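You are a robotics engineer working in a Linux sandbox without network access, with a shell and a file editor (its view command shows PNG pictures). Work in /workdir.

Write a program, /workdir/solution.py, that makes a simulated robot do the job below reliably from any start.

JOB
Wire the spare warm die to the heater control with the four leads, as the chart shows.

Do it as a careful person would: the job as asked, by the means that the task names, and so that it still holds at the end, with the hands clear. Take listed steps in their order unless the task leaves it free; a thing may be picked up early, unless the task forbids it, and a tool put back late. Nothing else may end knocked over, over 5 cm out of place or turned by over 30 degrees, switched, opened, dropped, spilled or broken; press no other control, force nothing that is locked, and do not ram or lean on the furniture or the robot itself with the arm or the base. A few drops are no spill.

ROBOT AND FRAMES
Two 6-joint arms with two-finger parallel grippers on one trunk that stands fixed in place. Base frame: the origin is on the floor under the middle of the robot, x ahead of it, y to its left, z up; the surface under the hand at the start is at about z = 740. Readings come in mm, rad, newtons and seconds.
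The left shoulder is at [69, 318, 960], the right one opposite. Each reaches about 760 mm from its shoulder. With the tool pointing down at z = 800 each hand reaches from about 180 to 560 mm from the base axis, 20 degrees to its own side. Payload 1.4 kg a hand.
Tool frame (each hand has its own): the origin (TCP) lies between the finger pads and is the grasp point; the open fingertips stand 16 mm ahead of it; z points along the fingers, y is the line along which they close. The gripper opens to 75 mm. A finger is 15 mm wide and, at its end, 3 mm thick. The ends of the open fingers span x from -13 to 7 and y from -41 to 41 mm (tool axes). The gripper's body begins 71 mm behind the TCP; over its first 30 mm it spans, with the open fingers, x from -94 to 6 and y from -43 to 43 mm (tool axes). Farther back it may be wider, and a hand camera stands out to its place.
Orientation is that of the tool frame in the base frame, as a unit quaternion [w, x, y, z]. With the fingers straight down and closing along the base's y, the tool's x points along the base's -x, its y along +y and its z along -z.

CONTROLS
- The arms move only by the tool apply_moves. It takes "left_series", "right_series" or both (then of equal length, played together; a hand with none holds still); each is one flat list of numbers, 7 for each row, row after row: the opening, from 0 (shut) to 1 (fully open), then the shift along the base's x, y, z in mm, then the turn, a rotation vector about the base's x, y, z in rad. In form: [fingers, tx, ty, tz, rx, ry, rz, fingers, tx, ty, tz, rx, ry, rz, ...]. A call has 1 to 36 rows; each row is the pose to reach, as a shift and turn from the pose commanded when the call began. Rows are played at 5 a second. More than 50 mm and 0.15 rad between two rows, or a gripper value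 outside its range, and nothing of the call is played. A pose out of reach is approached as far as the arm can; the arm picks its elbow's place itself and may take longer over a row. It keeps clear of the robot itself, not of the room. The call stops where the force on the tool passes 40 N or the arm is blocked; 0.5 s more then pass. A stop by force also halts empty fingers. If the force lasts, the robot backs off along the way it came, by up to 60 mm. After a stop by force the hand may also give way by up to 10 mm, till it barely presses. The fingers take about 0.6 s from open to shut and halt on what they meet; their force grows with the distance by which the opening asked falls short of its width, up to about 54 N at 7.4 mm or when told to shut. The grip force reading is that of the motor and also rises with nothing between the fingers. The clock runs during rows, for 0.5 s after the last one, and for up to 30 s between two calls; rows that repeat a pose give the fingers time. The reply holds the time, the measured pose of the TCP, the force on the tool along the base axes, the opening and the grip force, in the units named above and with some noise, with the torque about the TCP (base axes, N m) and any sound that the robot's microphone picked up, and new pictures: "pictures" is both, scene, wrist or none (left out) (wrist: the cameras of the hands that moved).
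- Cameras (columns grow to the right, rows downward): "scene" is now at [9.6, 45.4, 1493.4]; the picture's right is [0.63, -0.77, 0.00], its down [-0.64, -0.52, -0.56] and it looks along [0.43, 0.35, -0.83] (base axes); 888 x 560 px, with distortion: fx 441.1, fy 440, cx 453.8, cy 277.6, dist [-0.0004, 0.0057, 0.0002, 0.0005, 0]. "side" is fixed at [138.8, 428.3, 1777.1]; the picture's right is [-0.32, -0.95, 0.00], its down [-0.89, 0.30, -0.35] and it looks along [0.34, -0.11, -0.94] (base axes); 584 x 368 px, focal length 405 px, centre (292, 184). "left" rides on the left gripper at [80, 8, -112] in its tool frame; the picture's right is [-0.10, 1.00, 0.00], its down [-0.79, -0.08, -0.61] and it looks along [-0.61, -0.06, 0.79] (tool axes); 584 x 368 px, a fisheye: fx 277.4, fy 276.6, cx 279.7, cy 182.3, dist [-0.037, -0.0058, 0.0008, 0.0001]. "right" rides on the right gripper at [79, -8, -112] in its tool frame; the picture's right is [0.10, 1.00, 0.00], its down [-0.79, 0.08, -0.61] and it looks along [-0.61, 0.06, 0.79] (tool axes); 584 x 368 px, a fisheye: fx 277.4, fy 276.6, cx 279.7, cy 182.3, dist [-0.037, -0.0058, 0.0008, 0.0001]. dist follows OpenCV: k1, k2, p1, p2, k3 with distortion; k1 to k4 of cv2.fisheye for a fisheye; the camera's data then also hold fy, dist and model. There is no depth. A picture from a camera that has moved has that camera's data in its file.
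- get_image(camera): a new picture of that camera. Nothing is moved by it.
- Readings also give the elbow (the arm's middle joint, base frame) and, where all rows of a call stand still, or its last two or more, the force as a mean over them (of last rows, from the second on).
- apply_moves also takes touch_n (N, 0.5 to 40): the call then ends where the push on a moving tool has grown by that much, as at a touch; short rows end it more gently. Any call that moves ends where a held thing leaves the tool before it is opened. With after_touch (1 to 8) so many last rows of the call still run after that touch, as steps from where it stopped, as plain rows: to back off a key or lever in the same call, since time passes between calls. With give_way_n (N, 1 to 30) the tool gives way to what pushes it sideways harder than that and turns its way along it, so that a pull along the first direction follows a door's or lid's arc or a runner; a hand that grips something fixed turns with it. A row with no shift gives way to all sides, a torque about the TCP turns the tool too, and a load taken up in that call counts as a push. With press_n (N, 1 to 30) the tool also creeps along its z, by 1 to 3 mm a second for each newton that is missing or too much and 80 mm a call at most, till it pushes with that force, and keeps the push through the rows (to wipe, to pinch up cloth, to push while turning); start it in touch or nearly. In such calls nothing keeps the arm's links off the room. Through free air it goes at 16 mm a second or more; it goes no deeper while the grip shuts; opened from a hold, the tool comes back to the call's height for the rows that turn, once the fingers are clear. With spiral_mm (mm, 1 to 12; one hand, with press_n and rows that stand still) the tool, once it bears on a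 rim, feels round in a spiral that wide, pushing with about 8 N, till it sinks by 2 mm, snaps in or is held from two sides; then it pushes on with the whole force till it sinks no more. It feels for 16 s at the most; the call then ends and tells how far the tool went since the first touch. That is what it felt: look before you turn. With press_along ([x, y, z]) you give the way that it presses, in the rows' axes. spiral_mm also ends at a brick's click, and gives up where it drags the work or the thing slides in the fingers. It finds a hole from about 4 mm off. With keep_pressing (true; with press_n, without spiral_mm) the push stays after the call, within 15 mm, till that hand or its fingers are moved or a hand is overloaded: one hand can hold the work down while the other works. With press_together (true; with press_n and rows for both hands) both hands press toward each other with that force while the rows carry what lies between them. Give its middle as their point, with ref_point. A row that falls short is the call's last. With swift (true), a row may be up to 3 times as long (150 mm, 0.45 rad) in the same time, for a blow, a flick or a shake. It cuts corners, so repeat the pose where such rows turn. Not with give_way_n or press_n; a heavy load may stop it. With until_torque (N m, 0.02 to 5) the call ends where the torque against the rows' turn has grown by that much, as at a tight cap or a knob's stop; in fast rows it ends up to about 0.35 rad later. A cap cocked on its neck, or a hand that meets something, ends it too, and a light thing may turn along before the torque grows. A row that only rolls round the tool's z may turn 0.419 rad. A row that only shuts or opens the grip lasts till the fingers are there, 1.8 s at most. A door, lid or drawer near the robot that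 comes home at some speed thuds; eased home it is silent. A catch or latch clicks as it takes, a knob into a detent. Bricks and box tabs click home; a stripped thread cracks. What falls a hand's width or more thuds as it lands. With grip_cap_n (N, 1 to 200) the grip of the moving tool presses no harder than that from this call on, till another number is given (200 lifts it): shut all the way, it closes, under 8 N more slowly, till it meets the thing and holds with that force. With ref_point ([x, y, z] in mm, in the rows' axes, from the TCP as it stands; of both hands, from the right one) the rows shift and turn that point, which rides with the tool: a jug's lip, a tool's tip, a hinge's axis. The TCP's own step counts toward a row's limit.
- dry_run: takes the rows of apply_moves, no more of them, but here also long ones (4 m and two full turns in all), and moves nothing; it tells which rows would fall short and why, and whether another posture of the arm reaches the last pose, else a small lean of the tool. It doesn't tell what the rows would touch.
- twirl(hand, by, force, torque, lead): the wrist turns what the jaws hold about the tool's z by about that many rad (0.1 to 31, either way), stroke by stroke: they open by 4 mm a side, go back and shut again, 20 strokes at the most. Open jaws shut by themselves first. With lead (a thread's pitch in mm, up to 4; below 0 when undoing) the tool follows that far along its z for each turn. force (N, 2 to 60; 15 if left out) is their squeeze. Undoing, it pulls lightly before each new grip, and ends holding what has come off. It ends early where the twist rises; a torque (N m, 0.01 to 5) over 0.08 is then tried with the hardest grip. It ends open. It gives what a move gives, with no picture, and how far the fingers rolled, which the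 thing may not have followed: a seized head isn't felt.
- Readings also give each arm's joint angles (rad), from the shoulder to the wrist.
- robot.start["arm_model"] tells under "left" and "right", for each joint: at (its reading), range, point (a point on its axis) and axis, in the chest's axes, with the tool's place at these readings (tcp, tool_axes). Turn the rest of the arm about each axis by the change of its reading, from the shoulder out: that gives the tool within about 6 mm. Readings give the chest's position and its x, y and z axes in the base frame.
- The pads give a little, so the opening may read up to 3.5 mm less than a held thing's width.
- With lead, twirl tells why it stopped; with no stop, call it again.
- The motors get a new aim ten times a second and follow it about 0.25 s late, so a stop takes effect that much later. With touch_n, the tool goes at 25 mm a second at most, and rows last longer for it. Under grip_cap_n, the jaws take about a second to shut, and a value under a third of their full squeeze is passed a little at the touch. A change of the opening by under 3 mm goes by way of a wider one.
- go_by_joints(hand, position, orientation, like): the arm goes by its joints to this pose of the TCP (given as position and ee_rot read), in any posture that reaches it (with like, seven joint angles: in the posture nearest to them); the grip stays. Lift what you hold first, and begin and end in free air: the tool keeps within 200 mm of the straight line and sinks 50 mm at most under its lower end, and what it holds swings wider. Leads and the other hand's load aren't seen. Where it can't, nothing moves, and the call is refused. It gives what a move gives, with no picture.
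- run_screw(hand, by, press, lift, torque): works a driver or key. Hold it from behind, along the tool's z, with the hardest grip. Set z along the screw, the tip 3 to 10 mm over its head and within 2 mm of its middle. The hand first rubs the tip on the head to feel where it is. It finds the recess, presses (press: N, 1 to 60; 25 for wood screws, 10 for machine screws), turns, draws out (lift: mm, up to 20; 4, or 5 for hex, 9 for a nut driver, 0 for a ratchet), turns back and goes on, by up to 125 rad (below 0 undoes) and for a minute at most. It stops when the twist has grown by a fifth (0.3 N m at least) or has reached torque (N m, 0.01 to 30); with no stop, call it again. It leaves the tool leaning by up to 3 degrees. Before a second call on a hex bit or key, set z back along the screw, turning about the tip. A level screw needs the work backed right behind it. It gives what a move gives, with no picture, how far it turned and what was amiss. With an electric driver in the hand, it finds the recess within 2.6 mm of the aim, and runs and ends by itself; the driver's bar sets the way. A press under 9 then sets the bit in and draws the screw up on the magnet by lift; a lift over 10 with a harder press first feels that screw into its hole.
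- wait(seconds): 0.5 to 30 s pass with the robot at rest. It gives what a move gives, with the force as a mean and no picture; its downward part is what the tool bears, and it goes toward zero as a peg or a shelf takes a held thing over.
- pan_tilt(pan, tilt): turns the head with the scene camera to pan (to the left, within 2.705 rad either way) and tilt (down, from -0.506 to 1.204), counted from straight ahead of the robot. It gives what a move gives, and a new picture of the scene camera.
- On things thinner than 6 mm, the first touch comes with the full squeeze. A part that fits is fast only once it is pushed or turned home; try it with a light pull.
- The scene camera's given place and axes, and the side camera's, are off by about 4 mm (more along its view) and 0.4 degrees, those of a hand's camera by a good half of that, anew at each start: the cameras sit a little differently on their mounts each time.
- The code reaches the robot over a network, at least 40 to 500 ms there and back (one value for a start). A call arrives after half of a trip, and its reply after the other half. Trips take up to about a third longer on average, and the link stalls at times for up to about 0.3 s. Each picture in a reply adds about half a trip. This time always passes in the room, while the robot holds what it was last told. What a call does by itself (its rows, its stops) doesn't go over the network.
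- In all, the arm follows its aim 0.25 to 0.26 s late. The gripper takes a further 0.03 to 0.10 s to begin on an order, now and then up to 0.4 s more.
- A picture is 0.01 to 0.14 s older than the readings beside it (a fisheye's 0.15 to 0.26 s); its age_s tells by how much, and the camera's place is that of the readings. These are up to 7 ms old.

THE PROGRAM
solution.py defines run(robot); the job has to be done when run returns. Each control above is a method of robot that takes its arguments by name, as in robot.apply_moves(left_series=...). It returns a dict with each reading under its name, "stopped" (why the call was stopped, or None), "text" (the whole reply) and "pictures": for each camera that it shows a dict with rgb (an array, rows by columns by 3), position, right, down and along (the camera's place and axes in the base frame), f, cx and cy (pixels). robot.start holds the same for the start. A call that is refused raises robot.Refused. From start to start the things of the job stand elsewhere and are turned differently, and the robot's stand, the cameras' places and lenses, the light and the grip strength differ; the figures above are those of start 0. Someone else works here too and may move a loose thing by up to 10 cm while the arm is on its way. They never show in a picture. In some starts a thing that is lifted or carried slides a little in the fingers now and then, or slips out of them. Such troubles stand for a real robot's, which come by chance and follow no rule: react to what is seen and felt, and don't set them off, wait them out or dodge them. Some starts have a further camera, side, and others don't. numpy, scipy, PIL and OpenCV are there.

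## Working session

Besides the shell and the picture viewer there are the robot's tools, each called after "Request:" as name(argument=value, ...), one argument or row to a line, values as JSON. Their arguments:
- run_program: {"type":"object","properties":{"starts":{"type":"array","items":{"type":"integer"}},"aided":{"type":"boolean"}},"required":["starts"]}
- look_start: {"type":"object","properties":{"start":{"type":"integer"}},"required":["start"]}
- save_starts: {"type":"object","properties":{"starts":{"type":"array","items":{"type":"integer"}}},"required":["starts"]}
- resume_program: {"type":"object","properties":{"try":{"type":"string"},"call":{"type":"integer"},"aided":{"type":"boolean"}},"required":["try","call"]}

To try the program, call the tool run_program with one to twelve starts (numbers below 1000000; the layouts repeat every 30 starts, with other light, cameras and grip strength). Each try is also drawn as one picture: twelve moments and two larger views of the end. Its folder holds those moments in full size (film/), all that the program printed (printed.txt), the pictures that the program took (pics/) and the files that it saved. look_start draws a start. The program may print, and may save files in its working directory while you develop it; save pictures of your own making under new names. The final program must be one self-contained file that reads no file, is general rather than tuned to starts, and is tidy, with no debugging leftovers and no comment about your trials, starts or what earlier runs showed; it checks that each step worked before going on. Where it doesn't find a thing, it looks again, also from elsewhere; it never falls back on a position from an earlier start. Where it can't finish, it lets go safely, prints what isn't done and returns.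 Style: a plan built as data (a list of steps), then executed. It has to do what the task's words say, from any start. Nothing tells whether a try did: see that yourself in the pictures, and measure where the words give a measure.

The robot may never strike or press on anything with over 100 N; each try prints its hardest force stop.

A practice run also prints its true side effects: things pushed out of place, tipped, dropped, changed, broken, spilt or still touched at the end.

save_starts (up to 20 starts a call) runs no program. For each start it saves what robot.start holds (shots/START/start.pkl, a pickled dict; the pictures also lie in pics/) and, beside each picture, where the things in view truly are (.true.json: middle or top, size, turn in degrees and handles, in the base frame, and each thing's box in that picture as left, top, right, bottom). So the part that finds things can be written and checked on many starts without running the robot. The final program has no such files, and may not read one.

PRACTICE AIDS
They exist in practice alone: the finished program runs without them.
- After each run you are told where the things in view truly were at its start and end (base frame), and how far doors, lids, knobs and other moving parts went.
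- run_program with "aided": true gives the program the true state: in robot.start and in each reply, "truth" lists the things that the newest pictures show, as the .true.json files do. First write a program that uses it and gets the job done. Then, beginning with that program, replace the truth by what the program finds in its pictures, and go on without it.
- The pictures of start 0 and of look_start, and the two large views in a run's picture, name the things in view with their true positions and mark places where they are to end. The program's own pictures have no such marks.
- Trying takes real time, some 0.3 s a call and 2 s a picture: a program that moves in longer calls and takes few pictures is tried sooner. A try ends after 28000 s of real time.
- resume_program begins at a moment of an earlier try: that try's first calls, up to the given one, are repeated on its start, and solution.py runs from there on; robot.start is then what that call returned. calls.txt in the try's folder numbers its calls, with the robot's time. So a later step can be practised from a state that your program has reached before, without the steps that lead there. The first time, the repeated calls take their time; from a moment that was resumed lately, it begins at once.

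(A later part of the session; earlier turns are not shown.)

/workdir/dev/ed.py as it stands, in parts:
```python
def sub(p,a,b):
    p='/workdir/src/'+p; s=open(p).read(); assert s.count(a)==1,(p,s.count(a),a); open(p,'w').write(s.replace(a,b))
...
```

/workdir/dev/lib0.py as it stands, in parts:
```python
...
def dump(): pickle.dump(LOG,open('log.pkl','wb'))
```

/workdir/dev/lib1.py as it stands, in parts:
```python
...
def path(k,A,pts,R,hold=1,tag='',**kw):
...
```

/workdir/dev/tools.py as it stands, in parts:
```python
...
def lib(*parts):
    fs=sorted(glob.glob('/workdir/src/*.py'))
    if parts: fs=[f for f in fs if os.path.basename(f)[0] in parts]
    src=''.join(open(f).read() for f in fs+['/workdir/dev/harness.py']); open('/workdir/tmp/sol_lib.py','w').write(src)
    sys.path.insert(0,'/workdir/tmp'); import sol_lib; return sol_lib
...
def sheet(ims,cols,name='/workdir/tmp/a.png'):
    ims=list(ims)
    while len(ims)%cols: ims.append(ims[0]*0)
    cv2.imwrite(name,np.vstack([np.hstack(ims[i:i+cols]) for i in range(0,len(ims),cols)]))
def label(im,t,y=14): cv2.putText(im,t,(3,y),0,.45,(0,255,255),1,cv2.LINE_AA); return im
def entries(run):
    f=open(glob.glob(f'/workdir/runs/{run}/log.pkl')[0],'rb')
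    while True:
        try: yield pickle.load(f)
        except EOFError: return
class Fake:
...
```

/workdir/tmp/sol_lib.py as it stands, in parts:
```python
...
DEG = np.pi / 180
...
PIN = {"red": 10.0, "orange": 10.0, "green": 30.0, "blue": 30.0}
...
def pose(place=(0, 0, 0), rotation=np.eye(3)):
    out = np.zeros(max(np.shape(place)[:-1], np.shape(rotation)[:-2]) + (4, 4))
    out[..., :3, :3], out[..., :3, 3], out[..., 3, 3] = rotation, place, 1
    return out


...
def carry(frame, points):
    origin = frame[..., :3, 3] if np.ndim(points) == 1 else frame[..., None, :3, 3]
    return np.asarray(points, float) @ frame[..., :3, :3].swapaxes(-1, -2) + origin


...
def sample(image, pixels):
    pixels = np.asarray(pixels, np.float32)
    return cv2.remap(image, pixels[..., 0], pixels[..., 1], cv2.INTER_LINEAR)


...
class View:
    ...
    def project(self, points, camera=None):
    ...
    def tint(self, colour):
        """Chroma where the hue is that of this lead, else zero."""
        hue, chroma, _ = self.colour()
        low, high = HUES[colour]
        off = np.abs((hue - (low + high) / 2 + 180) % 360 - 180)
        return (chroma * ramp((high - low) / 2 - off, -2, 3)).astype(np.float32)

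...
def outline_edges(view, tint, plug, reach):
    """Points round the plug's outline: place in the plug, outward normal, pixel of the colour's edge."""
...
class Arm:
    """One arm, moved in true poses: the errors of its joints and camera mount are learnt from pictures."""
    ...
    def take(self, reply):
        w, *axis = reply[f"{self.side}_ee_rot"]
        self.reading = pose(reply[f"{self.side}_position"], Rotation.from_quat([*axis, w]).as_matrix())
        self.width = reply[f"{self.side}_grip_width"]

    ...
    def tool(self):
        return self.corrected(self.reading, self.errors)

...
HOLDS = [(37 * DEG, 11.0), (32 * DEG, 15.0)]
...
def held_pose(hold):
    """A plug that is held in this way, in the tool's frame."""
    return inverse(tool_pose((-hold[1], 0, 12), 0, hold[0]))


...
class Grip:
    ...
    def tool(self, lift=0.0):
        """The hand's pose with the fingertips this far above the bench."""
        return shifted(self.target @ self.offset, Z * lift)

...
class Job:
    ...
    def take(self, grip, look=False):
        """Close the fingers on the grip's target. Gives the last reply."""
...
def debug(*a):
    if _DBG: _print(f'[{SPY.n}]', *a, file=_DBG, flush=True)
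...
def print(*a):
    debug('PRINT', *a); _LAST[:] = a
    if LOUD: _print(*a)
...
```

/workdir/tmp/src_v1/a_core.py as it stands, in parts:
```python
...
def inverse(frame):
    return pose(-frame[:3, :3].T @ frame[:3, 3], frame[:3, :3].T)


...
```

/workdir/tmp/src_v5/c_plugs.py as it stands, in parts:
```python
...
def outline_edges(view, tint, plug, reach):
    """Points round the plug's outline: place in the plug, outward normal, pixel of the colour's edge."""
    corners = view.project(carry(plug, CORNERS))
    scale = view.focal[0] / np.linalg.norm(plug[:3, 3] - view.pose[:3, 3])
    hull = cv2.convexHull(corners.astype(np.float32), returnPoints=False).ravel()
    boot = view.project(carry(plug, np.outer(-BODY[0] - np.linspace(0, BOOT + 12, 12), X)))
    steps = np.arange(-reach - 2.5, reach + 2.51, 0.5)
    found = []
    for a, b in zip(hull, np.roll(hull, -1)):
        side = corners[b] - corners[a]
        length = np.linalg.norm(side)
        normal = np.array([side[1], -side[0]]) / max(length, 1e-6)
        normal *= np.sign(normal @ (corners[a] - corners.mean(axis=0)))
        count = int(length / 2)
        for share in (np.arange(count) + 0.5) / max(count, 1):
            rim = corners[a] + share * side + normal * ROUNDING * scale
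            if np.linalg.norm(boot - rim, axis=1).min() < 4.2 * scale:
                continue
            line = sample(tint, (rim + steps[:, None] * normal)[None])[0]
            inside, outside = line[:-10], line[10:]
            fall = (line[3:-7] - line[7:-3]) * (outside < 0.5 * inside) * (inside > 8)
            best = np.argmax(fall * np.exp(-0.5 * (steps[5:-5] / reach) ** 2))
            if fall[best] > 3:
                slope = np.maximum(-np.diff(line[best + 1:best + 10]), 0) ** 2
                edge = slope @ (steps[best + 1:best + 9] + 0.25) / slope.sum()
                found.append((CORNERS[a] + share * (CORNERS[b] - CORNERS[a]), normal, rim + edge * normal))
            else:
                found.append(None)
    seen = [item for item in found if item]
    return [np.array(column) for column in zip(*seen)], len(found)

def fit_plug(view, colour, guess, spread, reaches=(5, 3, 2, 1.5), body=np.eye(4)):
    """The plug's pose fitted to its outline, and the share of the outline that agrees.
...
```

```bash
cd /workdir; cat tmp/q4.py; grep -n "" runs/036_start114/debug.txt | awk -F'[][]' '$2>=248 && $2<=285' | cut -c1-220; echo; grep -n "" runs/036_start114/debug.txt | awk -F'[][]' '$2>=650 && $2<=680' | cut -c1-220
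```

```text
import sys; sys.path.insert(0,'dev')
from tools import *
run=sys.argv[1]; want=[int(a) for a in sys.argv[2:]]; ims=[]
for n,tag,d in entries(run):
    if n>max(want): break
    if tag in('apply_moves','get_image','pan_tilt') and n in want and d[1].get('pictures'):
        k,p=list(d[1]['pictures'].items())[0]; im=p['rgb'][:,:,::-1]; ims.append(label(cv2.resize(im,(666,420),interpolation=cv2.INTER_AREA if k=='scene' else cv2.INTER_CUBIC),str(n)))
sheet(ims,2 if len(ims)<=4 else 3)
153:[255] survey {'red': (1, 44), 'orange': (2, 49), 'green': (0, 39), 'blue': (2, 36)}
154:[255] gap C -1.2 -1.0 1.2
155:[255] gap T1 0.1 -0.6 1.21
156:[255] gap D -0.8 -0.6 1.17
157:[255]   PLUG red [-132.   45.  -18.] -> H1 style 37 0 24  (0.38, 0.0)
158:[258]      fits [0.95, 0.98, 0.93]
159:[258]      plug seen [ 1.4  2.7 -1.2] -5 1.19 0.95
160:[259]      fits [1.0, 0.98, 0.93]
161:[259]      plug seen [0.7 0.1 0.9] 1 1.27 1.0
162:[261]      down [-1.1  1.2 -0.3]
163:[262]      shut 13.3
164:[262]      refit [-9.6 -0.4  1.5] hold [-2.1  0.4  7.9] 0.6
165:[262]      held roll 20
166:[268]      refit [-4.4 -0.   2.2] hold [2.3 0.4 5.7] 0.61
167:[268] PRINT Setback: the red plug does not sit well in the fingers
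168:[282] survey {'red': (1, 42), 'orange': (2, 53), 'green': (0, 40), 'blue': (2, 40)}
169:[282] gap C -1.1 -0.8 1.18
170:[282] gap T1 0.0 -0.5 1.22
171:[282] gap D -1.1 -0.6 1.18
172:[282]   MOVEPLUG red [-182.   55.   15.] -> [-170.  -30.   30.] expect [-169.  -30.   -3.] style 15 0 180 HIGH (0.44, 1.09, [1]) plugs [array([-182.,   55.,   15.])]

419:[654] survey {'red': (1, 38), 'orange': (0, 48), 'green': (0, 34), 'blue': (1, 33)}
420:[654] gap C -1.2 -1.2 1.2
421:[654] gap H2 -0.1 -0.7 1.08
422:[654] gap A -0.7 -0.6 1.06
423:[654] gap T1 0.4 -0.4 1.18
424:[654] gap D -1.3 -0.6 1.16
425:[654] gap B -1.3 -1.0 1.19
426:[654]   PLUG red [-271. -107.  153.] -> H1 style 37 0 24  (0.38, 0.0)
427:[658]      fits [0.98, 0.93, 0.9]
428:[658]      plug seen [-11.3  -5.8   1.5] -7 1.24 0.98
429:[659]      fits [0.95, 0.96, 0.84]
430:[659]      plug seen [-1.   1.1  2.6] 2 1.18 0.95
431:[661]      down [-0.4 -1.7 -0.5]
432:[662]      shut 13.3
433:[662]      refit [-9.7 -0.3  2.3] hold [-2.5  0.3  6.7] 0.79
434:[662]      held roll 20
```

```bash
cd /workdir; python3 tmp/q4.py 036_start114 259 262 268 659 662 ; cp tmp/a.png tmp/b.png; grep -n "" runs/036_start114/debug.txt | awk -F'[][]' '$2>=662 && $2<=720' | cut -c1-220
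```

```text
432:[662]      shut 13.3
433:[662]      refit [-9.7 -0.3  2.3] hold [-2.5  0.3  6.7] 0.79
434:[662]      held roll 20
435:[684]      refit [-0.6  0.1  0.6] hold [-1.9  0.2  6.1] 0.81
436:[684] PRINT Setback: the red plug does not sit well in the fingers
437:[696] route risk 12.9
438:[700] survey {'red': (1, 41), 'orange': (0, 42), 'green': (0, 37), 'blue': (0, 40)}
439:[700] gap C -1.4 -0.2 1.16
440:[700] gap H2 0.0 -0.7 1.1
441:[700] gap A -1.1 -0.5 1.07
442:[700] gap T1 0.2 -0.0 1.19
443:[700] gap D -1.2 -0.7 1.18
444:[700] gap B -1.4 -1.0 1.18
445:[700]   PLUG red [-152. -178.   51.] -> H1 style 37 0 -35  (1.1, 0.0)
446:[700] route risk 15.4
447:[703]      fits [0.82, 1.0, 0.89]
448:[703]      plug seen [-2.5 -0.1  3.1] 0 1.14 1.0
449:[704]      fits [0.63, 0.7, 0.67]
450:[704]      plug seen [-2.5 -1.3  3.4] -2 1.18 0.63
451:[706]      down [-0.8  1.9 -1.9]
452:[707]      shut 13.0
453:[707]      refit [-2.2  3.5  0.4] hold [-10.4  -3.5   7.1] 0.24
454:[707] PRINT Setback: the red plug does not sit well in the fingers
455:[711] route risk 22.8
456:[715] survey {'red': (1, 42), 'orange': (0, 43), 'green': (0, 34), 'blue': (1, 37)}
457:[715] gap C -1.4 -0.3 1.17
458:[715] gap H2 -0.1 -0.7 1.07
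459:[715] gap A -0.8 -0.5 1.05
460:[715] gap T1 0.3 -0.1 1.19
461:[715] gap D -1.2 -0.6 1.19
462:[715] gap B -1.5 -0.9 1.19
463:[715]   PLUG red [-158. -164.   42.] -> H1 style 37 0 -35  (1.89, 1.2)
464:[718]      fits [0.6, 0.5, 0.65]
465:[718]      plug seen [-7.9 -9.   7.5] 1 1.08 0.6
466:[719]      fits [0.75, 0.92, 0.89]
467:[719]      plug seen [5.3 4.4 4.8] 4 1.11 0.92
```

View /workdir/tmp/b.png

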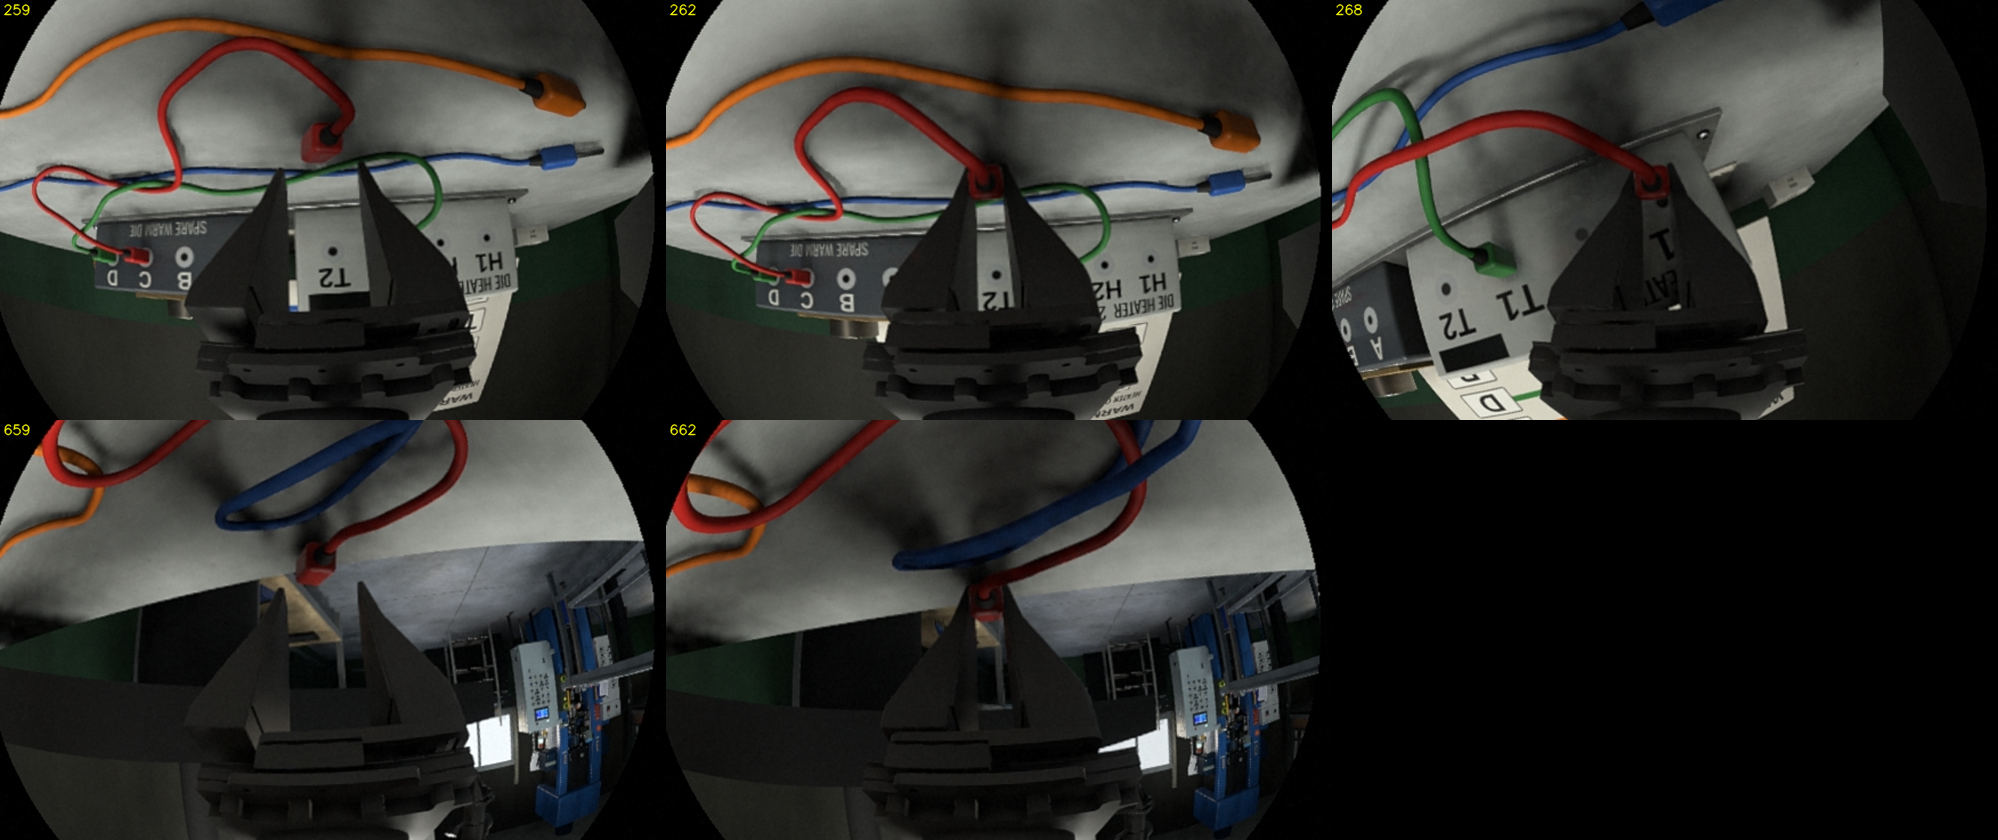

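```bash
cd /workdir; cat dev/tools.py | head -60; cat tmp/w1.py
```

```text
import glob, json, pickle, sys, os
import numpy as np, cv2
np.set_printoptions(precision=2, suppress=True, linewidth=170)
def lib(*parts):
    fs=sorted(glob.glob('/workdir/src/*.py'))
    if parts: fs=[f for f in fs if os.path.basename(f)[0] in parts]
    src=''.join(open(f).read() for f in fs+['/workdir/dev/harness.py']); open('/workdir/tmp/sol_lib.py','w').write(src)
    sys.path.insert(0,'/workdir/tmp'); import sol_lib; return sol_lib
def start(s): return pickle.load(open(f'/workdir/shots/{s}/start.pkl','rb'))
def truth_of(s):
    th={}
    for f in glob.glob(f'/workdir/shots/{s}/pics/*.true.json'):
        for t in json.load(open(f))['things']: th[(t['name'],tuple(t['centre']))]=t
    return list(th.values())
def true_plugs(S,things):
    """colour -> list of body poses (flat), from the truth"""
    out={}
    for c in S.PIN:
        lead=[t for t in things if t['name']==c+' lead']; out[c]=[]
        for t in things:
            if t['name']==c+' plug' and lead:
                p=np.array(t['centre']); e=np.array(lead[0]['corners']); e=e[np.argmin(np.linalg.norm(e-p,axis=1))]
                d=p-e; d[2]=0; d/=np.linalg.norm(d)+1e-9; p=p+d*(1 if S.PIN[c]==10 else -9)
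                out[c].append(S.flat_pose(*p,np.arctan2(d[1],d[0])))
    return out
def draw_plug(S,im,view,plug,colour,k=1,off=(0,0),c=(0,255,255)):
    import itertools
    P=S.carry(plug,np.array(list(itertools.product((-1,1),repeat=3)))*S.BODY); uv=(view.project(P)-off+.5)*k-.5
    for i in range(8):
        for b in (1,2,4):
            if i&b==0: cv2.line(im,tuple((uv[i]*16).astype(int)),tuple((uv[i|b]*16).astype(int)),c,1,cv2.LINE_AA,4)
    uv=(view.project(S.carry(plug,[[14,0,0],[14+S.PIN[colour],0,0],[-14,0,0],[-26,0,0]]))-off+.5)*k-.5
    for a in (0,2): cv2.line(im,tuple((uv[a]*16).astype(int)),tuple((uv[a+1]*16).astype(int)),(255,0,255),1,cv2.LINE_AA,4)
def crop_plug(S,view,plug,colour,r=40,k=4,more=()):
    u,v=view.project(plug[:3,3]).round().astype(int)
    im=cv2.getRectSubPix(view.rgb,(2*r+1,2*r+1),(float(u),float(v)))[:,:,::-1]; im=cv2.resize(im,None,fx=k,fy=k,interpolation=cv2.INTER_CUBIC)
    draw_plug(S,im,view,plug,colour,k,(u-r,v-r))
    for m in more: draw_plug(S,im,view,m,colour,k,(u-r,v-r),(255,255,255))
    return im[::-1,::-1].copy() if view.fisheye else im
def sheet(ims,cols,name='/workdir/tmp/a.png'):
    ims=list(ims)
    while len(ims)%cols: ims.append(ims[0]*0)
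    cv2.imwrite(name,np.vstack([np.hstack(ims[i:i+cols]) for i in range(0,len(ims),cols)]))
def label(im,t,y=14): cv2.putText(im,t,(3,y),0,.45,(0,255,255),1,cv2.LINE_AA); return im
def entries(run):
    f=open(glob.glob(f'/workdir/runs/{run}/log.pkl')[0],'rb')
    while True:
        try: yield pickle.load(f)
        except EOFError: return
class Fake:
    def __init__(s,start): s.start=start
def plan_map(S,view,plan,moves=(),k=0.8,half=(470,215),cx=-105):
    """top-down picture in the rig's frame with what was found, and moves"""
    im,_=S.bench_map(view,view.rgb,4,S.carry(plan.rig,(cx,0,0)),half,k,S.yaw_of(plan.rig)); im=im[:,:,::-1].copy()
    def px(z):
        l=(z-S.spot(plan.rig[:3,3]))*np.exp(-1j*S.yaw_of(plan.rig)); return int((half[0]-l.imag)*k),int((half[1]-l.real+cx)*k)
    C={'red':(0,0,255),'orange':(0,160,255),'green':(0,200,0),'blue':(255,80,0)}
    for c,L in plan.leads.items():
        for z in L.spots: cv2.circle(im,px(z),1,(0,0,0),-1)
        for p in L.plugs: cv2.arrowedLine(im,px(S.spot(p[:3,3])),px(S.spot(S.carry(p,(35,0,0)))),(255,255,255),1,cv2.LINE_AA,tipLength=.3)
import sys; sys.path.insert(0,'dev')
from tools import *
S=lib(); DEG=S.DEG
run,c,a,b=sys.argv[1],sys.argv[2],int(sys.argv[3]),int(sys.argv[4])
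rig=None
for n,t,d in entries(run):
    if t=='survey': rig=d[0]
    if n>b: break
    if t=='apply_moves' and n>=a:
        kw,r=d; T=[x for x in r.get('truth') or [] if x['name']==c+' plug']
        P=[S.carry(S.inverse(rig),np.array(x['centre'])) for x in T]
        w,*ax=r['left_ee_rot']; tool=S.pose(r['left_position'],S.Rotation.from_quat([*ax,w]).as_matrix()); L=S.inverse(rig)@tool
        print(n,'tcp',L[:3,3].round(),'yaw %.0f'%(S.wrap(S.yaw_of(L)+np.pi)/DEG),'w %.1f'%r['left_grip_width'],len(kw['left_series'])//7,[(p.round().tolist(),x['tilt']) for p,x in zip(P,T) if p[0]<-25 or p[2]<30])
```

```bash
cd /workdir; cat > tmp/h1.py <<'EOF'
import sys,re,glob; sys.path.insert(0,'dev')
from tools import *
S=lib(); DEG=S.DEG
for run in sys.argv[1:]:
    lines=open(f'runs/{run}/debug.txt').read().split('\n'); want={}; col=None; sty=None
    for l in lines:
        m=re.match(r'\[(\d+)\]   PLUG (\w+) .*style (\S+ \S+ \S+)',l)
        if m: col=m[2]; sty=m[3]; k=0
        m=re.match(r'\[(\d+)\]      refit \[(.*?)\] hold \[(.*?)\] (\S+)',l)
        if m: want[int(m[1])]=(col,sty,k,np.array(m[2].split(),float),np.array(m[3].split(),float),float(m[4])); k+=1
    arm=None
    for n,t,d in entries(run):
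        if t=='start': arm=S.Arm(Fake(d),'left')
        if t=='survey': arm.errors=d[1]
        if t=='apply_moves' and n in want:
            kw,r=d; arm.take(r); col,sty,k,ch,hold,share=want[n]
            T=[np.array(x['centre']) for x in r.get('truth') or [] if x['name']==col+' plug']
            if not T: continue
            p=min(T,key=lambda p:np.linalg.norm(p-arm.tool[:3,3]))
            loc=S.carry(S.inverse(arm.tool),p); H=S.held_pose(S.HOLDS[0])
            tr=-H[:3,:3].T@loc; tr[0]+= -1 if S.PIN[col]==10 else 9
            flag='***' if abs(tr[0]-hold[0])>4 or tr[0]>-6 or hold[0]>-6 else ''
            if flag or len(sys.argv)<3: print(run,n,col,sty,k,'fit',hold,'true',tr.round(1),share,flag)
EOF
python3 tmp/h1.py 036_start114; python3 tmp/h1.py $(ls runs | grep -E "^03[36]_")
```

```text
036_start114 79 green 37 0 0 0 fit [-13.5   0.2   7.8] true [-11.2  -1.6   6.9] 0.51 
036_start114 82 green 37 0 0 1 fit [-10.1   0.4   6.4] true [-9.1  1.8  8. ] 0.9 
036_start114 117 green 37 0 24 0 fit [-11.8   0.4   9. ] true [-10.2   1.3  10.5] 0.64 
036_start114 125 green 37 0 24 1 fit [-10.5   0.7   9.3] true [-9.1  2.5  9.9] 0.86 
036_start114 207 red 37 0 12 0 fit [-15.7   0.2   8.8] true [-15.5   2.3   8.4] 0.74 
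036_start114 215 red 37 0 12 1 fit [-14.9   0.6   8.7] true [-12.8   2.3   9.3] 0.98 
036_start114 262 red 37 0 24 0 fit [-2.1  0.4  7.9] true [-5.1  1.6  6.2] 0.6 ***
036_start114 268 red 37 0 24 1 fit [2.3 0.4 5.7] true [-3.6  3.2  5.1] 0.61 ***
036_start114 356 blue 37 0 0 0 fit [-16.5   0.    8.5] true [-17.8  -1.7   9.3] 0.71 
036_start114 368 blue 37 0 0 1 fit [-17.5   0.9   7.8] true [-14.4   2.6   9.1] 0.92 
036_start114 522 orange 37 0 0 0 fit [-15.4  -0.1   8.8] true [-15.9  -1.9  10.3] 0.71 
036_start114 534 orange 37 0 0 1 fit [-14.2   0.6   8.5] true [-12.7   2.7   9.6] 1.0 
036_start114 605 orange 37 0 -12 0 fit [-9.8  0.7  8.3] true [-8.7  2.   9.9] 1.0 
036_start114 612 orange 37 0 -12 1 fit [-9.5  0.7  8.7] true [-7.6  3.4  8.7] 0.93 
036_start114 662 red 37 0 24 0 fit [-2.5  0.3  6.7] true [-4.9 -2.2  8.4] 0.79 ***
036_start114 684 red 37 0 24 1 fit [-1.9  0.2  6.1] true [-5.3  2.9  5.3] 0.81 ***
036_start114 707 red 37 0 -35 0 fit [-10.4  -3.5   7.1] true [-21.7   2.3  -0.6] 0.24 ***
036_start114 737 red 37 0 -35 0 fit [-10.2   0.8   8.8] true [-4.5  2.2  9.9] 0.71 ***
036_start114 746 red 37 0 -35 1 fit [-5.2  0.3  7.3] true [-5.5  2.9  8.8] 0.86 ***
036_start114 869 blue 37 0 0 0 fit [-14.6  -0.1   8.4] true [-16.5  -0.3   9.5] 0.41 
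036_start114 881 blue 37 0 0 1 fit [-15.1   0.5   8.5] true [-13.2   2.5   9.1] 0.92 
033_start100 43 red 37 -13 -12 0 fit [-12.9  -0.1   9.2] true [-23.   14.8  13.4] 0.88 ***
033_start100 46 red 37 -13 -12 1 fit [-13.1  -0.6   9.1] true [-29.1  -4.8  11.6] 0.95 ***
033_start100 95 red 37 0 0 0 fit [-12.2   0.3   9.4] true [ -5.9 -12.7   8.7] 0.85 ***
033_start100 105 red 37 0 0 1 fit [-13.9  -0.4  10.1] true [-26.1  -2.1   7.7] 1.0 ***
033_start100 144 green 37 0 0 1 fit [-15.4   0.2   9.2] true [-28.4  -0.6   9.6] 0.79 ***
033_start100 219 green 37 0 0 0 fit [-12.7  -0.4   8.9] true [-28.   -3.1   9.3] 0.88 ***
033_start100 222 green 37 0 0 1 fit [-14.9  -0.    9.2] true [-27.1  -4.9   9.3] 0.98 ***
033_start100 253 blue 37 0 0 0 fit [-14.5   0.3   8.7] true [-19.1  16.4  10.6] 0.98 ***
033_start100 263 blue 37 0 0 1 fit [-14.6  -0.2   8.7] true [-28.9  -4.1  10.3] 1.0 ***
033_start100 321 blue 37 0 0 1 fit [-9.9 -0.5  9.1] true [-25.4  -3.4   9.4] 0.83 ***
033_start100 349 orange 37 0 0 0 fit [-13.6   0.1   9.8] true [-20.8  15.6  12.5] 0.89 ***
033_start100 358 orange 37 0 0 1 fit [-12.9   0.1   9.8] true [-28.3  -4.3  10.3] 1.0 ***
033_start100 384 orange 37 0 0 0 fit [-11.5  -0.    9.3] true [ -5.6 -14.   11.3] 0.59 ***
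033_start100 395 orange 37 0 0 1 fit [-11.   -0.4   9.9] true [-25.7  -1.4   9.4] 0.82 ***
033_start102 93 green 37 13 24 1 fit [-4.7 -0.8  8.5] true [-9.7  1.9 10.8] 0.95 ***
033_start102 274 blue 37 0 0 1 fit [-10.1  -0.6  10.3] true [-14.2   4.1  10.8] 0.79 ***
033_start102 312 orange 37 0 0 1 fit [-8.1 -0.8  8.9] true [-13.3   1.3  11.1] 1.0 ***
033_start104 113 green 37 0 35 0 fit [-4.8  0.2  9.4] true [-5.6  3.2 10.1] 0.95 ***
033_start104 117 green 37 0 35 1 fit [-2.1 -0.   9.4] true [-4.9  2.8 10.5] 0.83 ***
033_start104 150 red 37 13 12 0 fit [-10.2  -0.3   9.9] true [-17.1  -2.3  11.6] 0.88 ***
033_start104 187 red 37 -13 -12 0 fit [-18.6   0.4  12.3] true [-13.9   4.6  12. ] 0.92 ***
033_start104 220 blue 37 0 0 0 fit [-17.2   0.1   8.3] true [-12.2   3.2  11.3] 0.92 ***
033_start104 307 orange 37 0 0 0 fit [-14.3   0.5   9.8] true [-10.1   3.5  12.9] 0.97 ***
033_start104 343 orange 37 0 0 0 fit [-5.9 -0.8  9.1] true [-8.6 -3.8 12.7] 0.88 ***
033_start104 354 orange 37 0 0 1 fit [-5.   0.2  9.5] true [-8.4  4.1  9.5] 0.95 ***
033_start107 72 green 37 0 0 0 fit [-10.8   1.5   9.4] true [ 4.1  3.1 12.3] 0.93 ***
033_start107 74 green 37 0 0 1 fit [-10.3   1.3   9.5] true [-1.2  7.3 10.4] 0.88 ***
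033_start107 106 green 37 13 12 0 fit [-7.5 -0.5  9. ] true [-14.1   8.2   8.9] 0.45 ***
033_start107 116 green 37 13 12 1 fit [-6.1  1.1  8.8] true [-3.6  7.9 11.3] 0.8 ***
033_start107 162 red 37 0 12 1 fit [-15.2   1.3   9.1] true [-8.3  9.8  9.8] 0.95 ***
033_start107 259 red 37 0 0 0 fit [-10.9   0.9   9. ] true [-18.6   9.6  13.4] 0.76 ***
033_start107 270 red 37 0 0 1 fit [-13.5   1.1   9.4] true [-3.2  9.2 10.8] 0.98 ***
033_start107 295 blue 37 0 0 0 fit [-12.    1.5  10.4] true [ 2.2  6.  13.1] 0.93 ***
033_start107 299 blue 37 0 0 1 fit [-10.6   1.2   9.9] true [-1.8  6.2  9.9] 0.98 ***
033_start107 354 blue 37 0 0 0 fit [-8.9  0.   7.5] true [-17.7   3.9  11.1] 0.88 ***
033_start107 365 blue 37 0 0 1 fit [-9.7  1.2  8.9] true [-5.  10.   9.7] 0.95 ***
033_start107 398 orange 37 0 0 0 fit [-14.4   0.3   8.4] true [-22.2   3.8  11.1] 0.5 ***
033_start107 406 orange 37 0 0 1 fit [-17.1   1.3   9.9] true [-7.8  9.1 10. ] 0.88 ***
033_start107 433 orange 37 0 0 0 fit [-8.6  1.3  9.3] true [ 4.8 -0.9 13.9] 0.95 ***
033_start107 440 orange 37 0 0 1 fit [-9.1  1.4  9. ] true [0.8 6.3 9.6] 0.95 ***
033_start108 47 green 37 -13 -24 1 fit [-12.5   0.6  10.2] true [-7.7 -1.5 12.1] 1.0 ***
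033_start108 87 green 37 0 12 0 fit [-8.2  1.7 12.9] true [-4.5  4.4 13.2] 0.55 ***
033_start108 96 green 37 0 12 1 fit [-4.5  0.5 11.7] true [-1.4 -0.3 13.8] 0.75 ***
033_start108 139 blue 37 0 -12 1 fit [-13.7   0.3   9.3] true [-9.1 -1.6 10. ] 1.0 ***
033_start108 172 blue 37 13 24 0 fit [-19.3   1.4  13.6] true [-8.2  2.5 11.7] 0.62 ***
033_start108 182 blue 37 13 24 1 fit [-10.4   0.7  10.5] true [-6.3  0.3 13.7] 0.88 ***
033_start108 236 red 37 0 0 1 fit [-17.4   1.    9.3] true [-11.2   1.6  10.8] 1.0 ***
033_start108 273 red 37 0 0 1 fit [-17.5   0.9   9.9] true [-12.3   0.5  10.5] 1.0 ***
033_start108 310 orange 37 0 0 1 fit [-14.4   0.4  10.9] true [-9.2  1.8 11.1] 0.72 ***
033_start97 80 green 37 0 0 0 fit [-15.6   0.9   9.9] true [-20.8  -3.7  11. ] 0.79 ***
033_start97 136 green 37 0 0 0 fit [-16.5   0.1   9.6] true [-7.2 -2.3 13. ] 0.62 ***
033_start97 147 green 37 0 0 1 fit [-15.9   0.4   9.9] true [-11.9   2.7  10.8] 1.0 ***
033_start97 253 orange 37 0 0 0 fit [-15.9   0.1   9.7] true [-9.7  4.7 12. ] 0.67 ***
033_start97 348 red 37 0 0 0 fit [-10.7  -0.3   9.4] true [-3.3 -0.9 13. ] 0.98 ***
033_start97 385 blue 37 0 0 0 fit [-13.2   0.9   9.2] true [-19.5  -2.6  11.5] 0.72 ***
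033_start97 609 blue 37 0 0 0 fit [-16.3  -0.5   8.7] true [-8.2 -1.1 11.9] 0.79 ***
033_start97 618 blue 37 0 0 1 fit [-18.6   0.7   9.7] true [-14.5   2.7  10.7] 0.9 ***
036_start110 40 green 37 -13 -24 0 fit [-12.6   0.7  10.1] true [-25.3   5.   11.3] 1.0 ***
036_start110 43 green 37 -13 -24 1 fit [-13.    1.1  10.2] true [-20.4  -9.8  11.7] 0.98 ***
036_start110 139 green 37 0 0 0 fit [-17.9   1.5   9.6] true [-7.8 -5.  13.6] 0.42 ***
036_start110 150 green 37 0 0 1 fit [-14.8   1.3   8.6] true [-19.4  -5.3  10.3] 1.0 ***
036_start110 201 red 37 0 24 1 fit [-11.3   1.1  10.2] true [-17.6  -6.3  11.2] 1.0 ***
036_start110 229 red 37 -13 -35 0 fit [-14.9   1.   13.6] true [-26.4  -2.1  13.8] 1.0 ***
036_start110 236 red 37 -13 -35 1 fit [-15.    1.4  13. ] true [-23.2  -6.8  14.5] 1.0 ***
036_start110 263 orange 37 0 0 0 fit [-16.3   1.5   9.1] true [-8.1 -5.1 12. ] 0.9 ***
036_start110 299 orange 37 0 0 0 fit [-11.5   0.7  10.3] true [-23.8  -4.3  14.1] 0.88 ***
036_start110 306 orange 37 0 0 1 fit [-10.5   1.    9.9] true [-18.9  -9.3  10.8] 0.92 ***
036_start110 332 blue 37 0 0 0 fit [-11.3   1.1   8.1] true [-3.4 -3.6 15.2] 1.0 ***
036_start110 343 blue 37 0 0 1 fit [-9.5  0.9  9. ] true [-18.4  -6.5  10.8] 0.9 ***
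036_start110 375 blue 37 0 0 0 fit [-13.6   0.7   9.7] true [-25.7  -0.4  12.6] 1.0 ***
036_start110 382 blue 37 0 0 1 fit [-12.5   1.1   9.4] true [-19.3  -9.4  10.5] 1.0 ***
036_start111 61 green 37 -13 0 0 fit [-12.9  -0.7  10.4] true [-8.6 11.1 13.7] 0.98 ***
036_start111 64 green 37 -13 0 1 fit [-12.1  -0.1  11.3] true [-20.5   4.   12. ] 0.97 ***
036_start111 96 green 37 0 0 0 fit [-9.2  0.4  9.6] true [-13.3  -7.2  13.1] 0.85 ***
036_start111 107 green 37 0 0 1 fit [-8.5 -0.4 11.1] true [-16.5   5.9  10.3] 0.79 ***
036_start111 149 blue 37 0 -12 1 fit [-10.4  -0.5  10. ] true [-19.1   2.3  11.4] 1.0 ***
036_start111 181 blue 37 13 24 0 fit [-11.9   0.   13. ] true [-21.4  -2.9  13. ] 1.0 ***
036_start111 187 blue 37 13 24 1 fit [-10.4  -0.6  12.4] true [-20.1   4.2  14.3] 0.92 ***
036_start111 229 red 37 0 0 1 fit [-9.9 -0.5  9.4] true [-18.2   5.7  10.4] 1.0 ***
036_start111 255 red 37 0 0 0 fit [-13.9  -0.9   9.5] true [-18.3   8.6  10.7] 1.0 ***
036_start111 262 red 37 0 0 1 fit [-14.   -0.1  10. ] true [-22.1   4.   10.3] 1.0 ***
036_start111 289 orange 37 0 0 0 fit [-14.7  -0.1   9.2] true [-9.8 11.2 14.5] 0.92 ***
036_start111 302 orange 37 0 0 1 fit [-14.3  -0.3   9.3] true [-22.4   2.5  10.2] 0.97 ***
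036_start111 329 orange 37 0 0 0 fit [-13.8   0.1  10.3] true [-18.2  -7.3  14.5] 0.74 ***
036_start111 340 orange 37 0 0 1 fit [-15.8  -0.3  10.5] true [-22.    3.5  11. ] 0.89 ***
036_start112 362 orange 37 0 -12 0 fit [-16.5  -0.1  10.9] true [-7.9  1.1 11.1] 0.66 ***
036_start113 127 red 37 0 0 0 fit [-16.2  -0.3   7.5] true [-10.5  -1.5  10.8] 0.92 ***
036_start113 163 green 37 0 -24 0 fit [-12.2  -0.6   7.8] true [-7.9 -0.3  8.5] 1.0 ***
036_start113 228 green 37 0 12 0 fit [-11.6  -0.1   7. ] true [-17.2   1.6  10.2] 0.72 ***
036_start113 387 orange 37 0 0 0 fit [-16.6  -0.2   8.5] true [-11.3  -0.5  13.3] 0.85 ***
036_start114 262 red 37 0 24 0 fit [-2.1  0.4  7.9] true [-5.1  1.6  6.2] 0.6 ***
036_start114 268 red 37 0 24 1 fit [2.3 0.4 5.7] true [-3.6  3.2  5.1] 0.61 ***
036_start114 662 red 37 0 24 0 fit [-2.5  0.3  6.7] true [-4.9 -2.2  8.4] 0.79 ***
036_start114 684 red 37 0 24 1 fit [-1.9  0.2  6.1] true [-5.3  2.9  5.3] 0.81 ***
036_start114 707 red 37 0 -35 0 fit [-10.4  -3.5   7.1] true [-21.7   2.3  -0.6] 0.24 ***
036_start114 737 red 37 0 -35 0 fit [-10.2   0.8   8.8] true [-4.5  2.2  9.9] 0.71 ***
036_start114 746 red 37 0 -35 1 fit [-5.2  0.3  7.3] true [-5.5  2.9  8.8] 0.86 ***
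036_start116 63 red 37 0 0 0 fit [-10.4   0.2   9.7] true [-19.7   9.2  12.1] 0.95 ***
036_start116 66 red 37 0 0 1 fit [-11.1   1.    9.3] true [-5.6 12.4 10.8] 0.98 ***
036_start116 92 red 37 0 0 0 fit [-17.3   0.6   9.5] true [-5.5 -5.4 12.5] 0.95 ***
036_start116 105 red 37 0 0 1 fit [-18.1   0.7  10.1] true [-10.2  10.5  10.9] 1.0 ***
036_start116 129 green 37 0 -12 0 fit [-13.1   0.7   8.6] true [-1.3  0.8  9.6] 0.98 ***
036_start116 139 green 37 0 -12 1 fit [-14.2   1.    8.8] true [-8.5 10.6 10.7] 0.82 ***
036_start116 176 green 37 13 0 0 fit [-11.2   0.6  11.1] true [-18.9  11.9   8.9] 0.54 ***
036_start116 183 green 37 13 0 1 fit [-11.6   0.9  11. ] true [-3.9 12.5 12.2] 1.0 ***
036_start116 214 orange 37 0 0 0 fit [-16.5   1.    9.7] true [-4.3 -4.4 12.4] 0.92 ***
036_start116 224 orange 37 0 0 1 fit [-17.2   0.8  10.3] true [-9.8 12.4 10.8] 0.97 ***
036_start116 252 orange 37 0 0 0 fit [-8.3  0.2  9.6] true [-19.3   9.2  12.2] 0.9 ***
036_start116 262 orange 37 0 0 1 fit [-8.4  0.5 10. ] true [-2.9 13.7 11.1] 0.98 ***
036_start116 287 blue 37 0 0 0 fit [-10.5   0.2   9.9] true [-24.3   8.1  13.1] 0.85 ***
036_start116 299 blue 37 0 0 1 fit [-10.2   0.7   8.1] true [-5.2 14.4 10.7] 0.76 ***
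036_start116 336 blue 37 0 0 0 fit [-13.7   1.2  10. ] true [-1.5  2.2 11.8] 1.0 ***
036_start116 345 blue 37 0 0 1 fit [-14.    1.   10.3] true [-7.9 12.4 10.6] 0.9 ***
036_start117 43 green 37 -13 0 1 fit [-14.4   1.3  10. ] true [-26.2  -0.4  11.8] 0.88 ***
036_start117 117 green 37 0 0 1 fit [-12.    1.   10.7] true [-17.5   3.   11.2] 0.7 ***
036_start117 218 red 37 0 -24 0 fit [-15.8   1.4  10.5] true [-24.6   7.8  11.4] 0.88 ***
036_start117 224 red 37 0 -24 1 fit [-16.8   1.3  10.7] true [-27.2   1.4  11.1] 0.98 ***
036_start117 281 blue 37 0 0 1 fit [-15.9   1.1   9.1] true [-24.3  -0.6  10.5] 0.8 ***
036_start117 323 blue 37 0 0 0 fit [-5.7  0.   9.1] true [-7.6 -7.6 11.7] 0.5 ***
036_start117 335 blue 37 0 0 1 fit [-8.8  1.2 11.9] true [-16.7   1.8  11.1] 0.78 ***
036_start117 363 blue 37 0 0 0 fit [-15.2   1.3  10.8] true [-19.7   5.9  11.4] 0.98 ***
036_start117 368 blue 37 0 0 1 fit [-14.1   1.5  10.4] true [-20.5   2.1  10.7] 0.7 ***
036_start117 415 orange 37 0 0 1 fit [-15.9   1.5  11.9] true [-25.6   2.1  10.8] 0.85 ***
036_start117 454 orange 37 0 0 1 fit [-11.9   1.   10.8] true [-20.1   2.3  11.3] 0.92 ***
036_start118 80 green 37 0 -24 1 fit [-10.5  -0.3  10.5] true [-15.9   1.3  11.1] 0.98 ***
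036_start118 499 orange 37 0 -12 0 fit [-11.3  -0.4   9.6] true [-15.9   4.3  11.3] 0.98 ***
036_start118 506 orange 37 0 -12 1 fit [-10.6  -0.3   9.6] true [-15.6   2.2  10.5] 1.0 ***
```

```bash
cd /workdir; cat > tmp/h2.py <<'EOF'
import sys,re,glob; sys.path.insert(0,'dev')
from tools import *
S=lib(); DEG=S.DEG; N=0
for run in sys.argv[1:]:
    if not os.path.exists(f'runs/{run}/debug.txt'): continue
    lines=open(f'runs/{run}/debug.txt').read().split('\n'); want={}; col=None; sty=None
    for i,l in enumerate(lines):
        m=re.match(r'\[(\d+)\]   PLUG (\w+) .*style (\S+ \S+ \S+)',l)
        if m: col=m[2]; sty=m[3]; k=0
        m=re.match(r'\[(\d+)\]      refit \[(.*?)\] hold \[(.*?)\] (\S+)',l)
        if m and col:
            N+=k==1
            if k>=1 and float(m[4])<0.7: want[int(m[1])]=(col,sty,k,np.array(m[3].split(),float),float(m[4]),'REJ' if 'does not sit' in lines[i+1] else '')
            k+=1
    if not want: continue
    arm=None
    for n,t,d in entries(run):
        if t=='start': arm=S.Arm(Fake(d),'left')
        if t=='survey': arm.errors=d[1]
        if t in('apply_moves','get_image') and n in want:
            kw,r=d
            if t=='apply_moves': arm.take(r)
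            col,sty,k,hold,share,rej=want[n]
            T=[x for x in r.get('truth') or [] if x['name']==col+' plug']
            if not T: continue
            p=min(T,key=lambda p:np.linalg.norm(np.array(p['centre'])-arm.tool[:3,3]))
            exp=np.arccos((arm.tool@S.held_pose(S.HOLDS[0]))[2,2])/DEG
            print(run,n,col,sty,k,hold,share,'tilt',p['tilt'],'exp %.0f'%exp,'w %.1f'%arm.width,rej)
print(N)
EOF
python3 tmp/h2.py $(ls runs | grep -E "^0(2[2-9]|3)")
```

```text
030_start25 258 red 37 0 0 1 [-18.2   0.2   9. ] 0.58 tilt 70 exp 1 w 13.3 
031_start100 100 green 37 0 0 1 [-13.8  -0.3  11.3] 0.63 tilt 91 exp 0 w 13.0 REJ
031_start100 611 green 37 0 0 1 [-13.   -0.1   9.1] 0.47 tilt 83 exp 1 w 13.0 
031_start100 622 green 37 0 0 2 [-15.6   0.4   9.6] 0.55 tilt 83 exp 1 w 13.0 
031_start97 620 orange 37 0 12 1 [-12.5  -0.6   8.5] 0.56 tilt 92 exp 0 w 12.9 REJ
031_start98 201 green 37 0 -12 1 [-13.3   0.3   7.9] 0.67 tilt 92 exp 0 w 12.8 
031_start98 306 green 37 0 0 1 [-8.4  0.5  9.7] 0.62 tilt 91 exp 0 w 13.2 REJ
031_start98 332 green 37 0 0 1 [-8.9  0.8  8.8] 0.69 tilt 89 exp 0 w 13.2 
033_start104 43 green 37 0 -12 1 [-12.2   0.5   9.5] 0.58 tilt 92 exp 0 w 12.9 REJ
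033_start104 62 green 37 0 0 1 [-10.9   0.5  10.2] 0.64 tilt 89 exp 0 w 12.9 REJ
033_start104 81 green 37 0 0 1 [-10.7   0.4   9.5] 0.68 tilt 90 exp 0 w 12.9 
036_start112 143 green 37 0 0 1 [-10.8  -0.8   8.7] 0.55 tilt 91 exp 0 w 13.0 REJ
036_start112 172 green 37 0 0 1 [-17.1  -0.6   8.8] 0.56 tilt 90 exp 0 w 13.0 
036_start113 239 green 37 0 12 1 [-11.8  -0.6   7.9] 0.62 tilt 93 exp 0 w 12.9 REJ
036_start114 268 red 37 0 24 1 [2.3 0.4 5.7] 0.61 tilt 75 exp 20 w 13.1 REJ
036_start117 345 blue 37 0 0 2 [-8.1  1.1 11.1] 0.64 tilt 90 exp 38 w 75.0 REJ
210
```

```bash
cd /workdir; cat > tmp/h3.py <<'EOF'
import sys,re,glob; sys.path.insert(0,'dev')
from tools import *
S=lib(); DEG=S.DEG; ims=[]
cases=[('031_start100',100,'green',[-13.8,-.3,11.3]),('031_start98',306,'green',[-8.4,.5,9.7]),('033_start104',43,'green',[-12.2,.5,9.5]),('036_start112',143,'green',[-10.8,-.8,8.7]),('036_start113',239,'green',[-11.8,-.6,7.9]),('031_start97',620,'orange',[-12.5,-.6,8.5]),('030_start25',258,'red',[-18.2,.2,9]),('031_start100',611,'green',[-13,-.1,9.1]),('036_start114',268,'red',[2.3,.4,5.7])]
out=[]
for run,N,col,hold in cases:
    for n,t,d in entries(run):
        if t=='start': arm=S.Arm(Fake(d),'left')
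        if t=='survey': arm.errors=d[1]
        if t=='apply_moves': arm.take(d[1])
        if n==N and t in('apply_moves','get_image'):
            view=arm.view(d[1]); held=S.inverse(S.pose(hold,S.inverse(S.held_pose(S.HOLDS[0]))[:3,:3])); out.append((run,N,col,view,arm.tool@held)); break
pickle.dump([(a,b,c,v.__dict__,p) for a,b,c,v,p in out],open('tmp/h3.pkl','wb'))
for run,N,col,view,plug in out:
    r=32;k=6
    u,v=view.project(plug[:3,3]).round().astype(int)
    im=cv2.getRectSubPix(view.rgb,(2*r+1,2*r+1),(float(u),float(v)))[:,:,::-1]; im=cv2.resize(np.clip(im*2.,0,255).astype(np.uint8),None,fx=k,fy=k,interpolation=cv2.INTER_CUBIC)
    edges,total=S.outline_edges(view,view.tint(col),plug,1.5)
    for p in edges[2]: cv2.circle(im,tuple((((p-(u-r,v-r))+.5)*k).astype(int)),2,(0,255,255),-1)
    ims.append(label(im,f'{run} {N} {len(edges[2])}/{total} tint {view.tint(col)[v-8:v+8,u-8:u+8].max():.0f}'))
sheet(ims,5)
EOF
python3 tmp/h3.py
```

```text
(no output)
```

View /workdir/tmp/a.png

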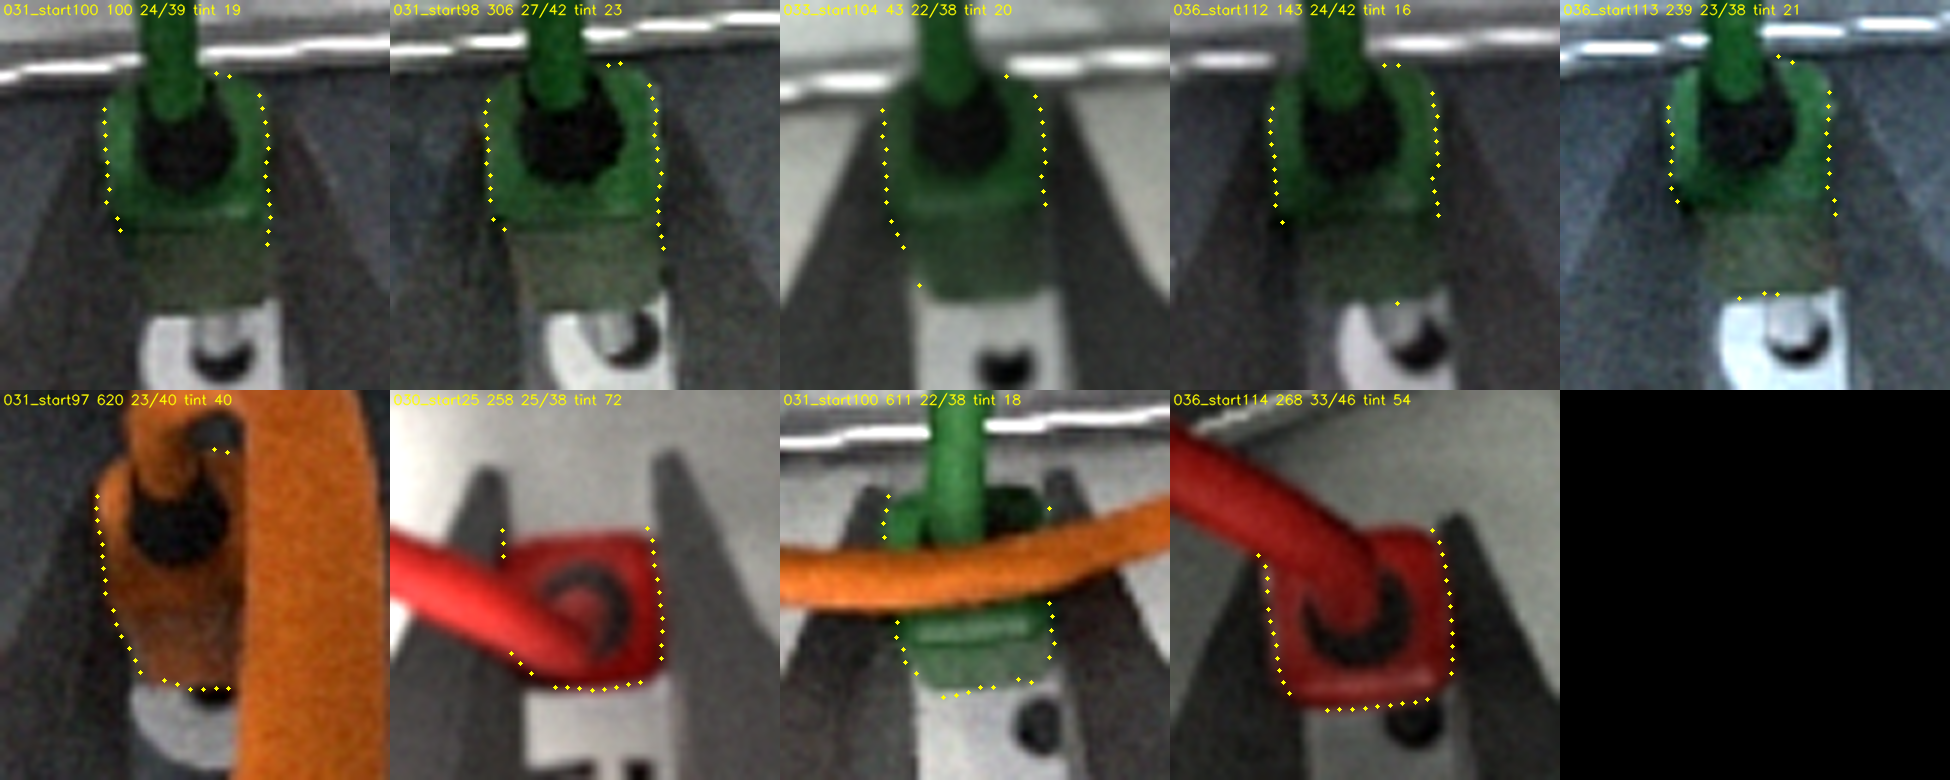

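```bash
cd /workdir; PYTHONPATH=dev python3 - <<'EOF'
from ed import *
sub('c_plugs.py',"""    steps = np.arange(-reach - 2.5, reach + 2.51, 0.5)
    found = []""","""    steps = np.arange(-reach - 2.5, reach + 2.51, 0.5)
    found, least = [], np.clip(sample(tint, [(corners + corners.mean(axis=0)) / 2]).max() / 4, 3.5, 8)""")
sub('c_plugs.py',"(inside > 8)","(inside > least)")
sub('c_plugs.py',"if fall[best] > 3:","if fall[best] > 0.375 * least:")
EOF
cat >> tmp/h3.py <<'EOF'
for run,N,col,view,plug in out:
    seen,share=S.fit_plug(view,col,plug,np.r_[3,1,3,.3*DEG,DEG,.3*DEG],(8,5,3,2,1.5)); print(run,N,round(share,2),(S.inverse(plug)@seen)[:3,3])
EOF
python3 tmp/h3.py
```

```text
031_start100 100 0.82 [-1.4  0.3  1.3]
031_start98 306 0.76 [-0.8  0.1  0.9]
033_start104 43 0.87 [-0.8  0.1  0.4]
036_start112 143 0.8 [ 0.3  0.2 -0.5]
036_start113 239 0.78 [-0.8  0.3 -0.3]
031_start97 620 0.55 [-2.7  0.3  0.5]
030_start25 258 0.63 [ 2.   0.1 -0.4]
031_start100 611 0.59 [2.2 0.  0.5]
036_start114 268 0.59 [-2.   0.1  0.7]
```

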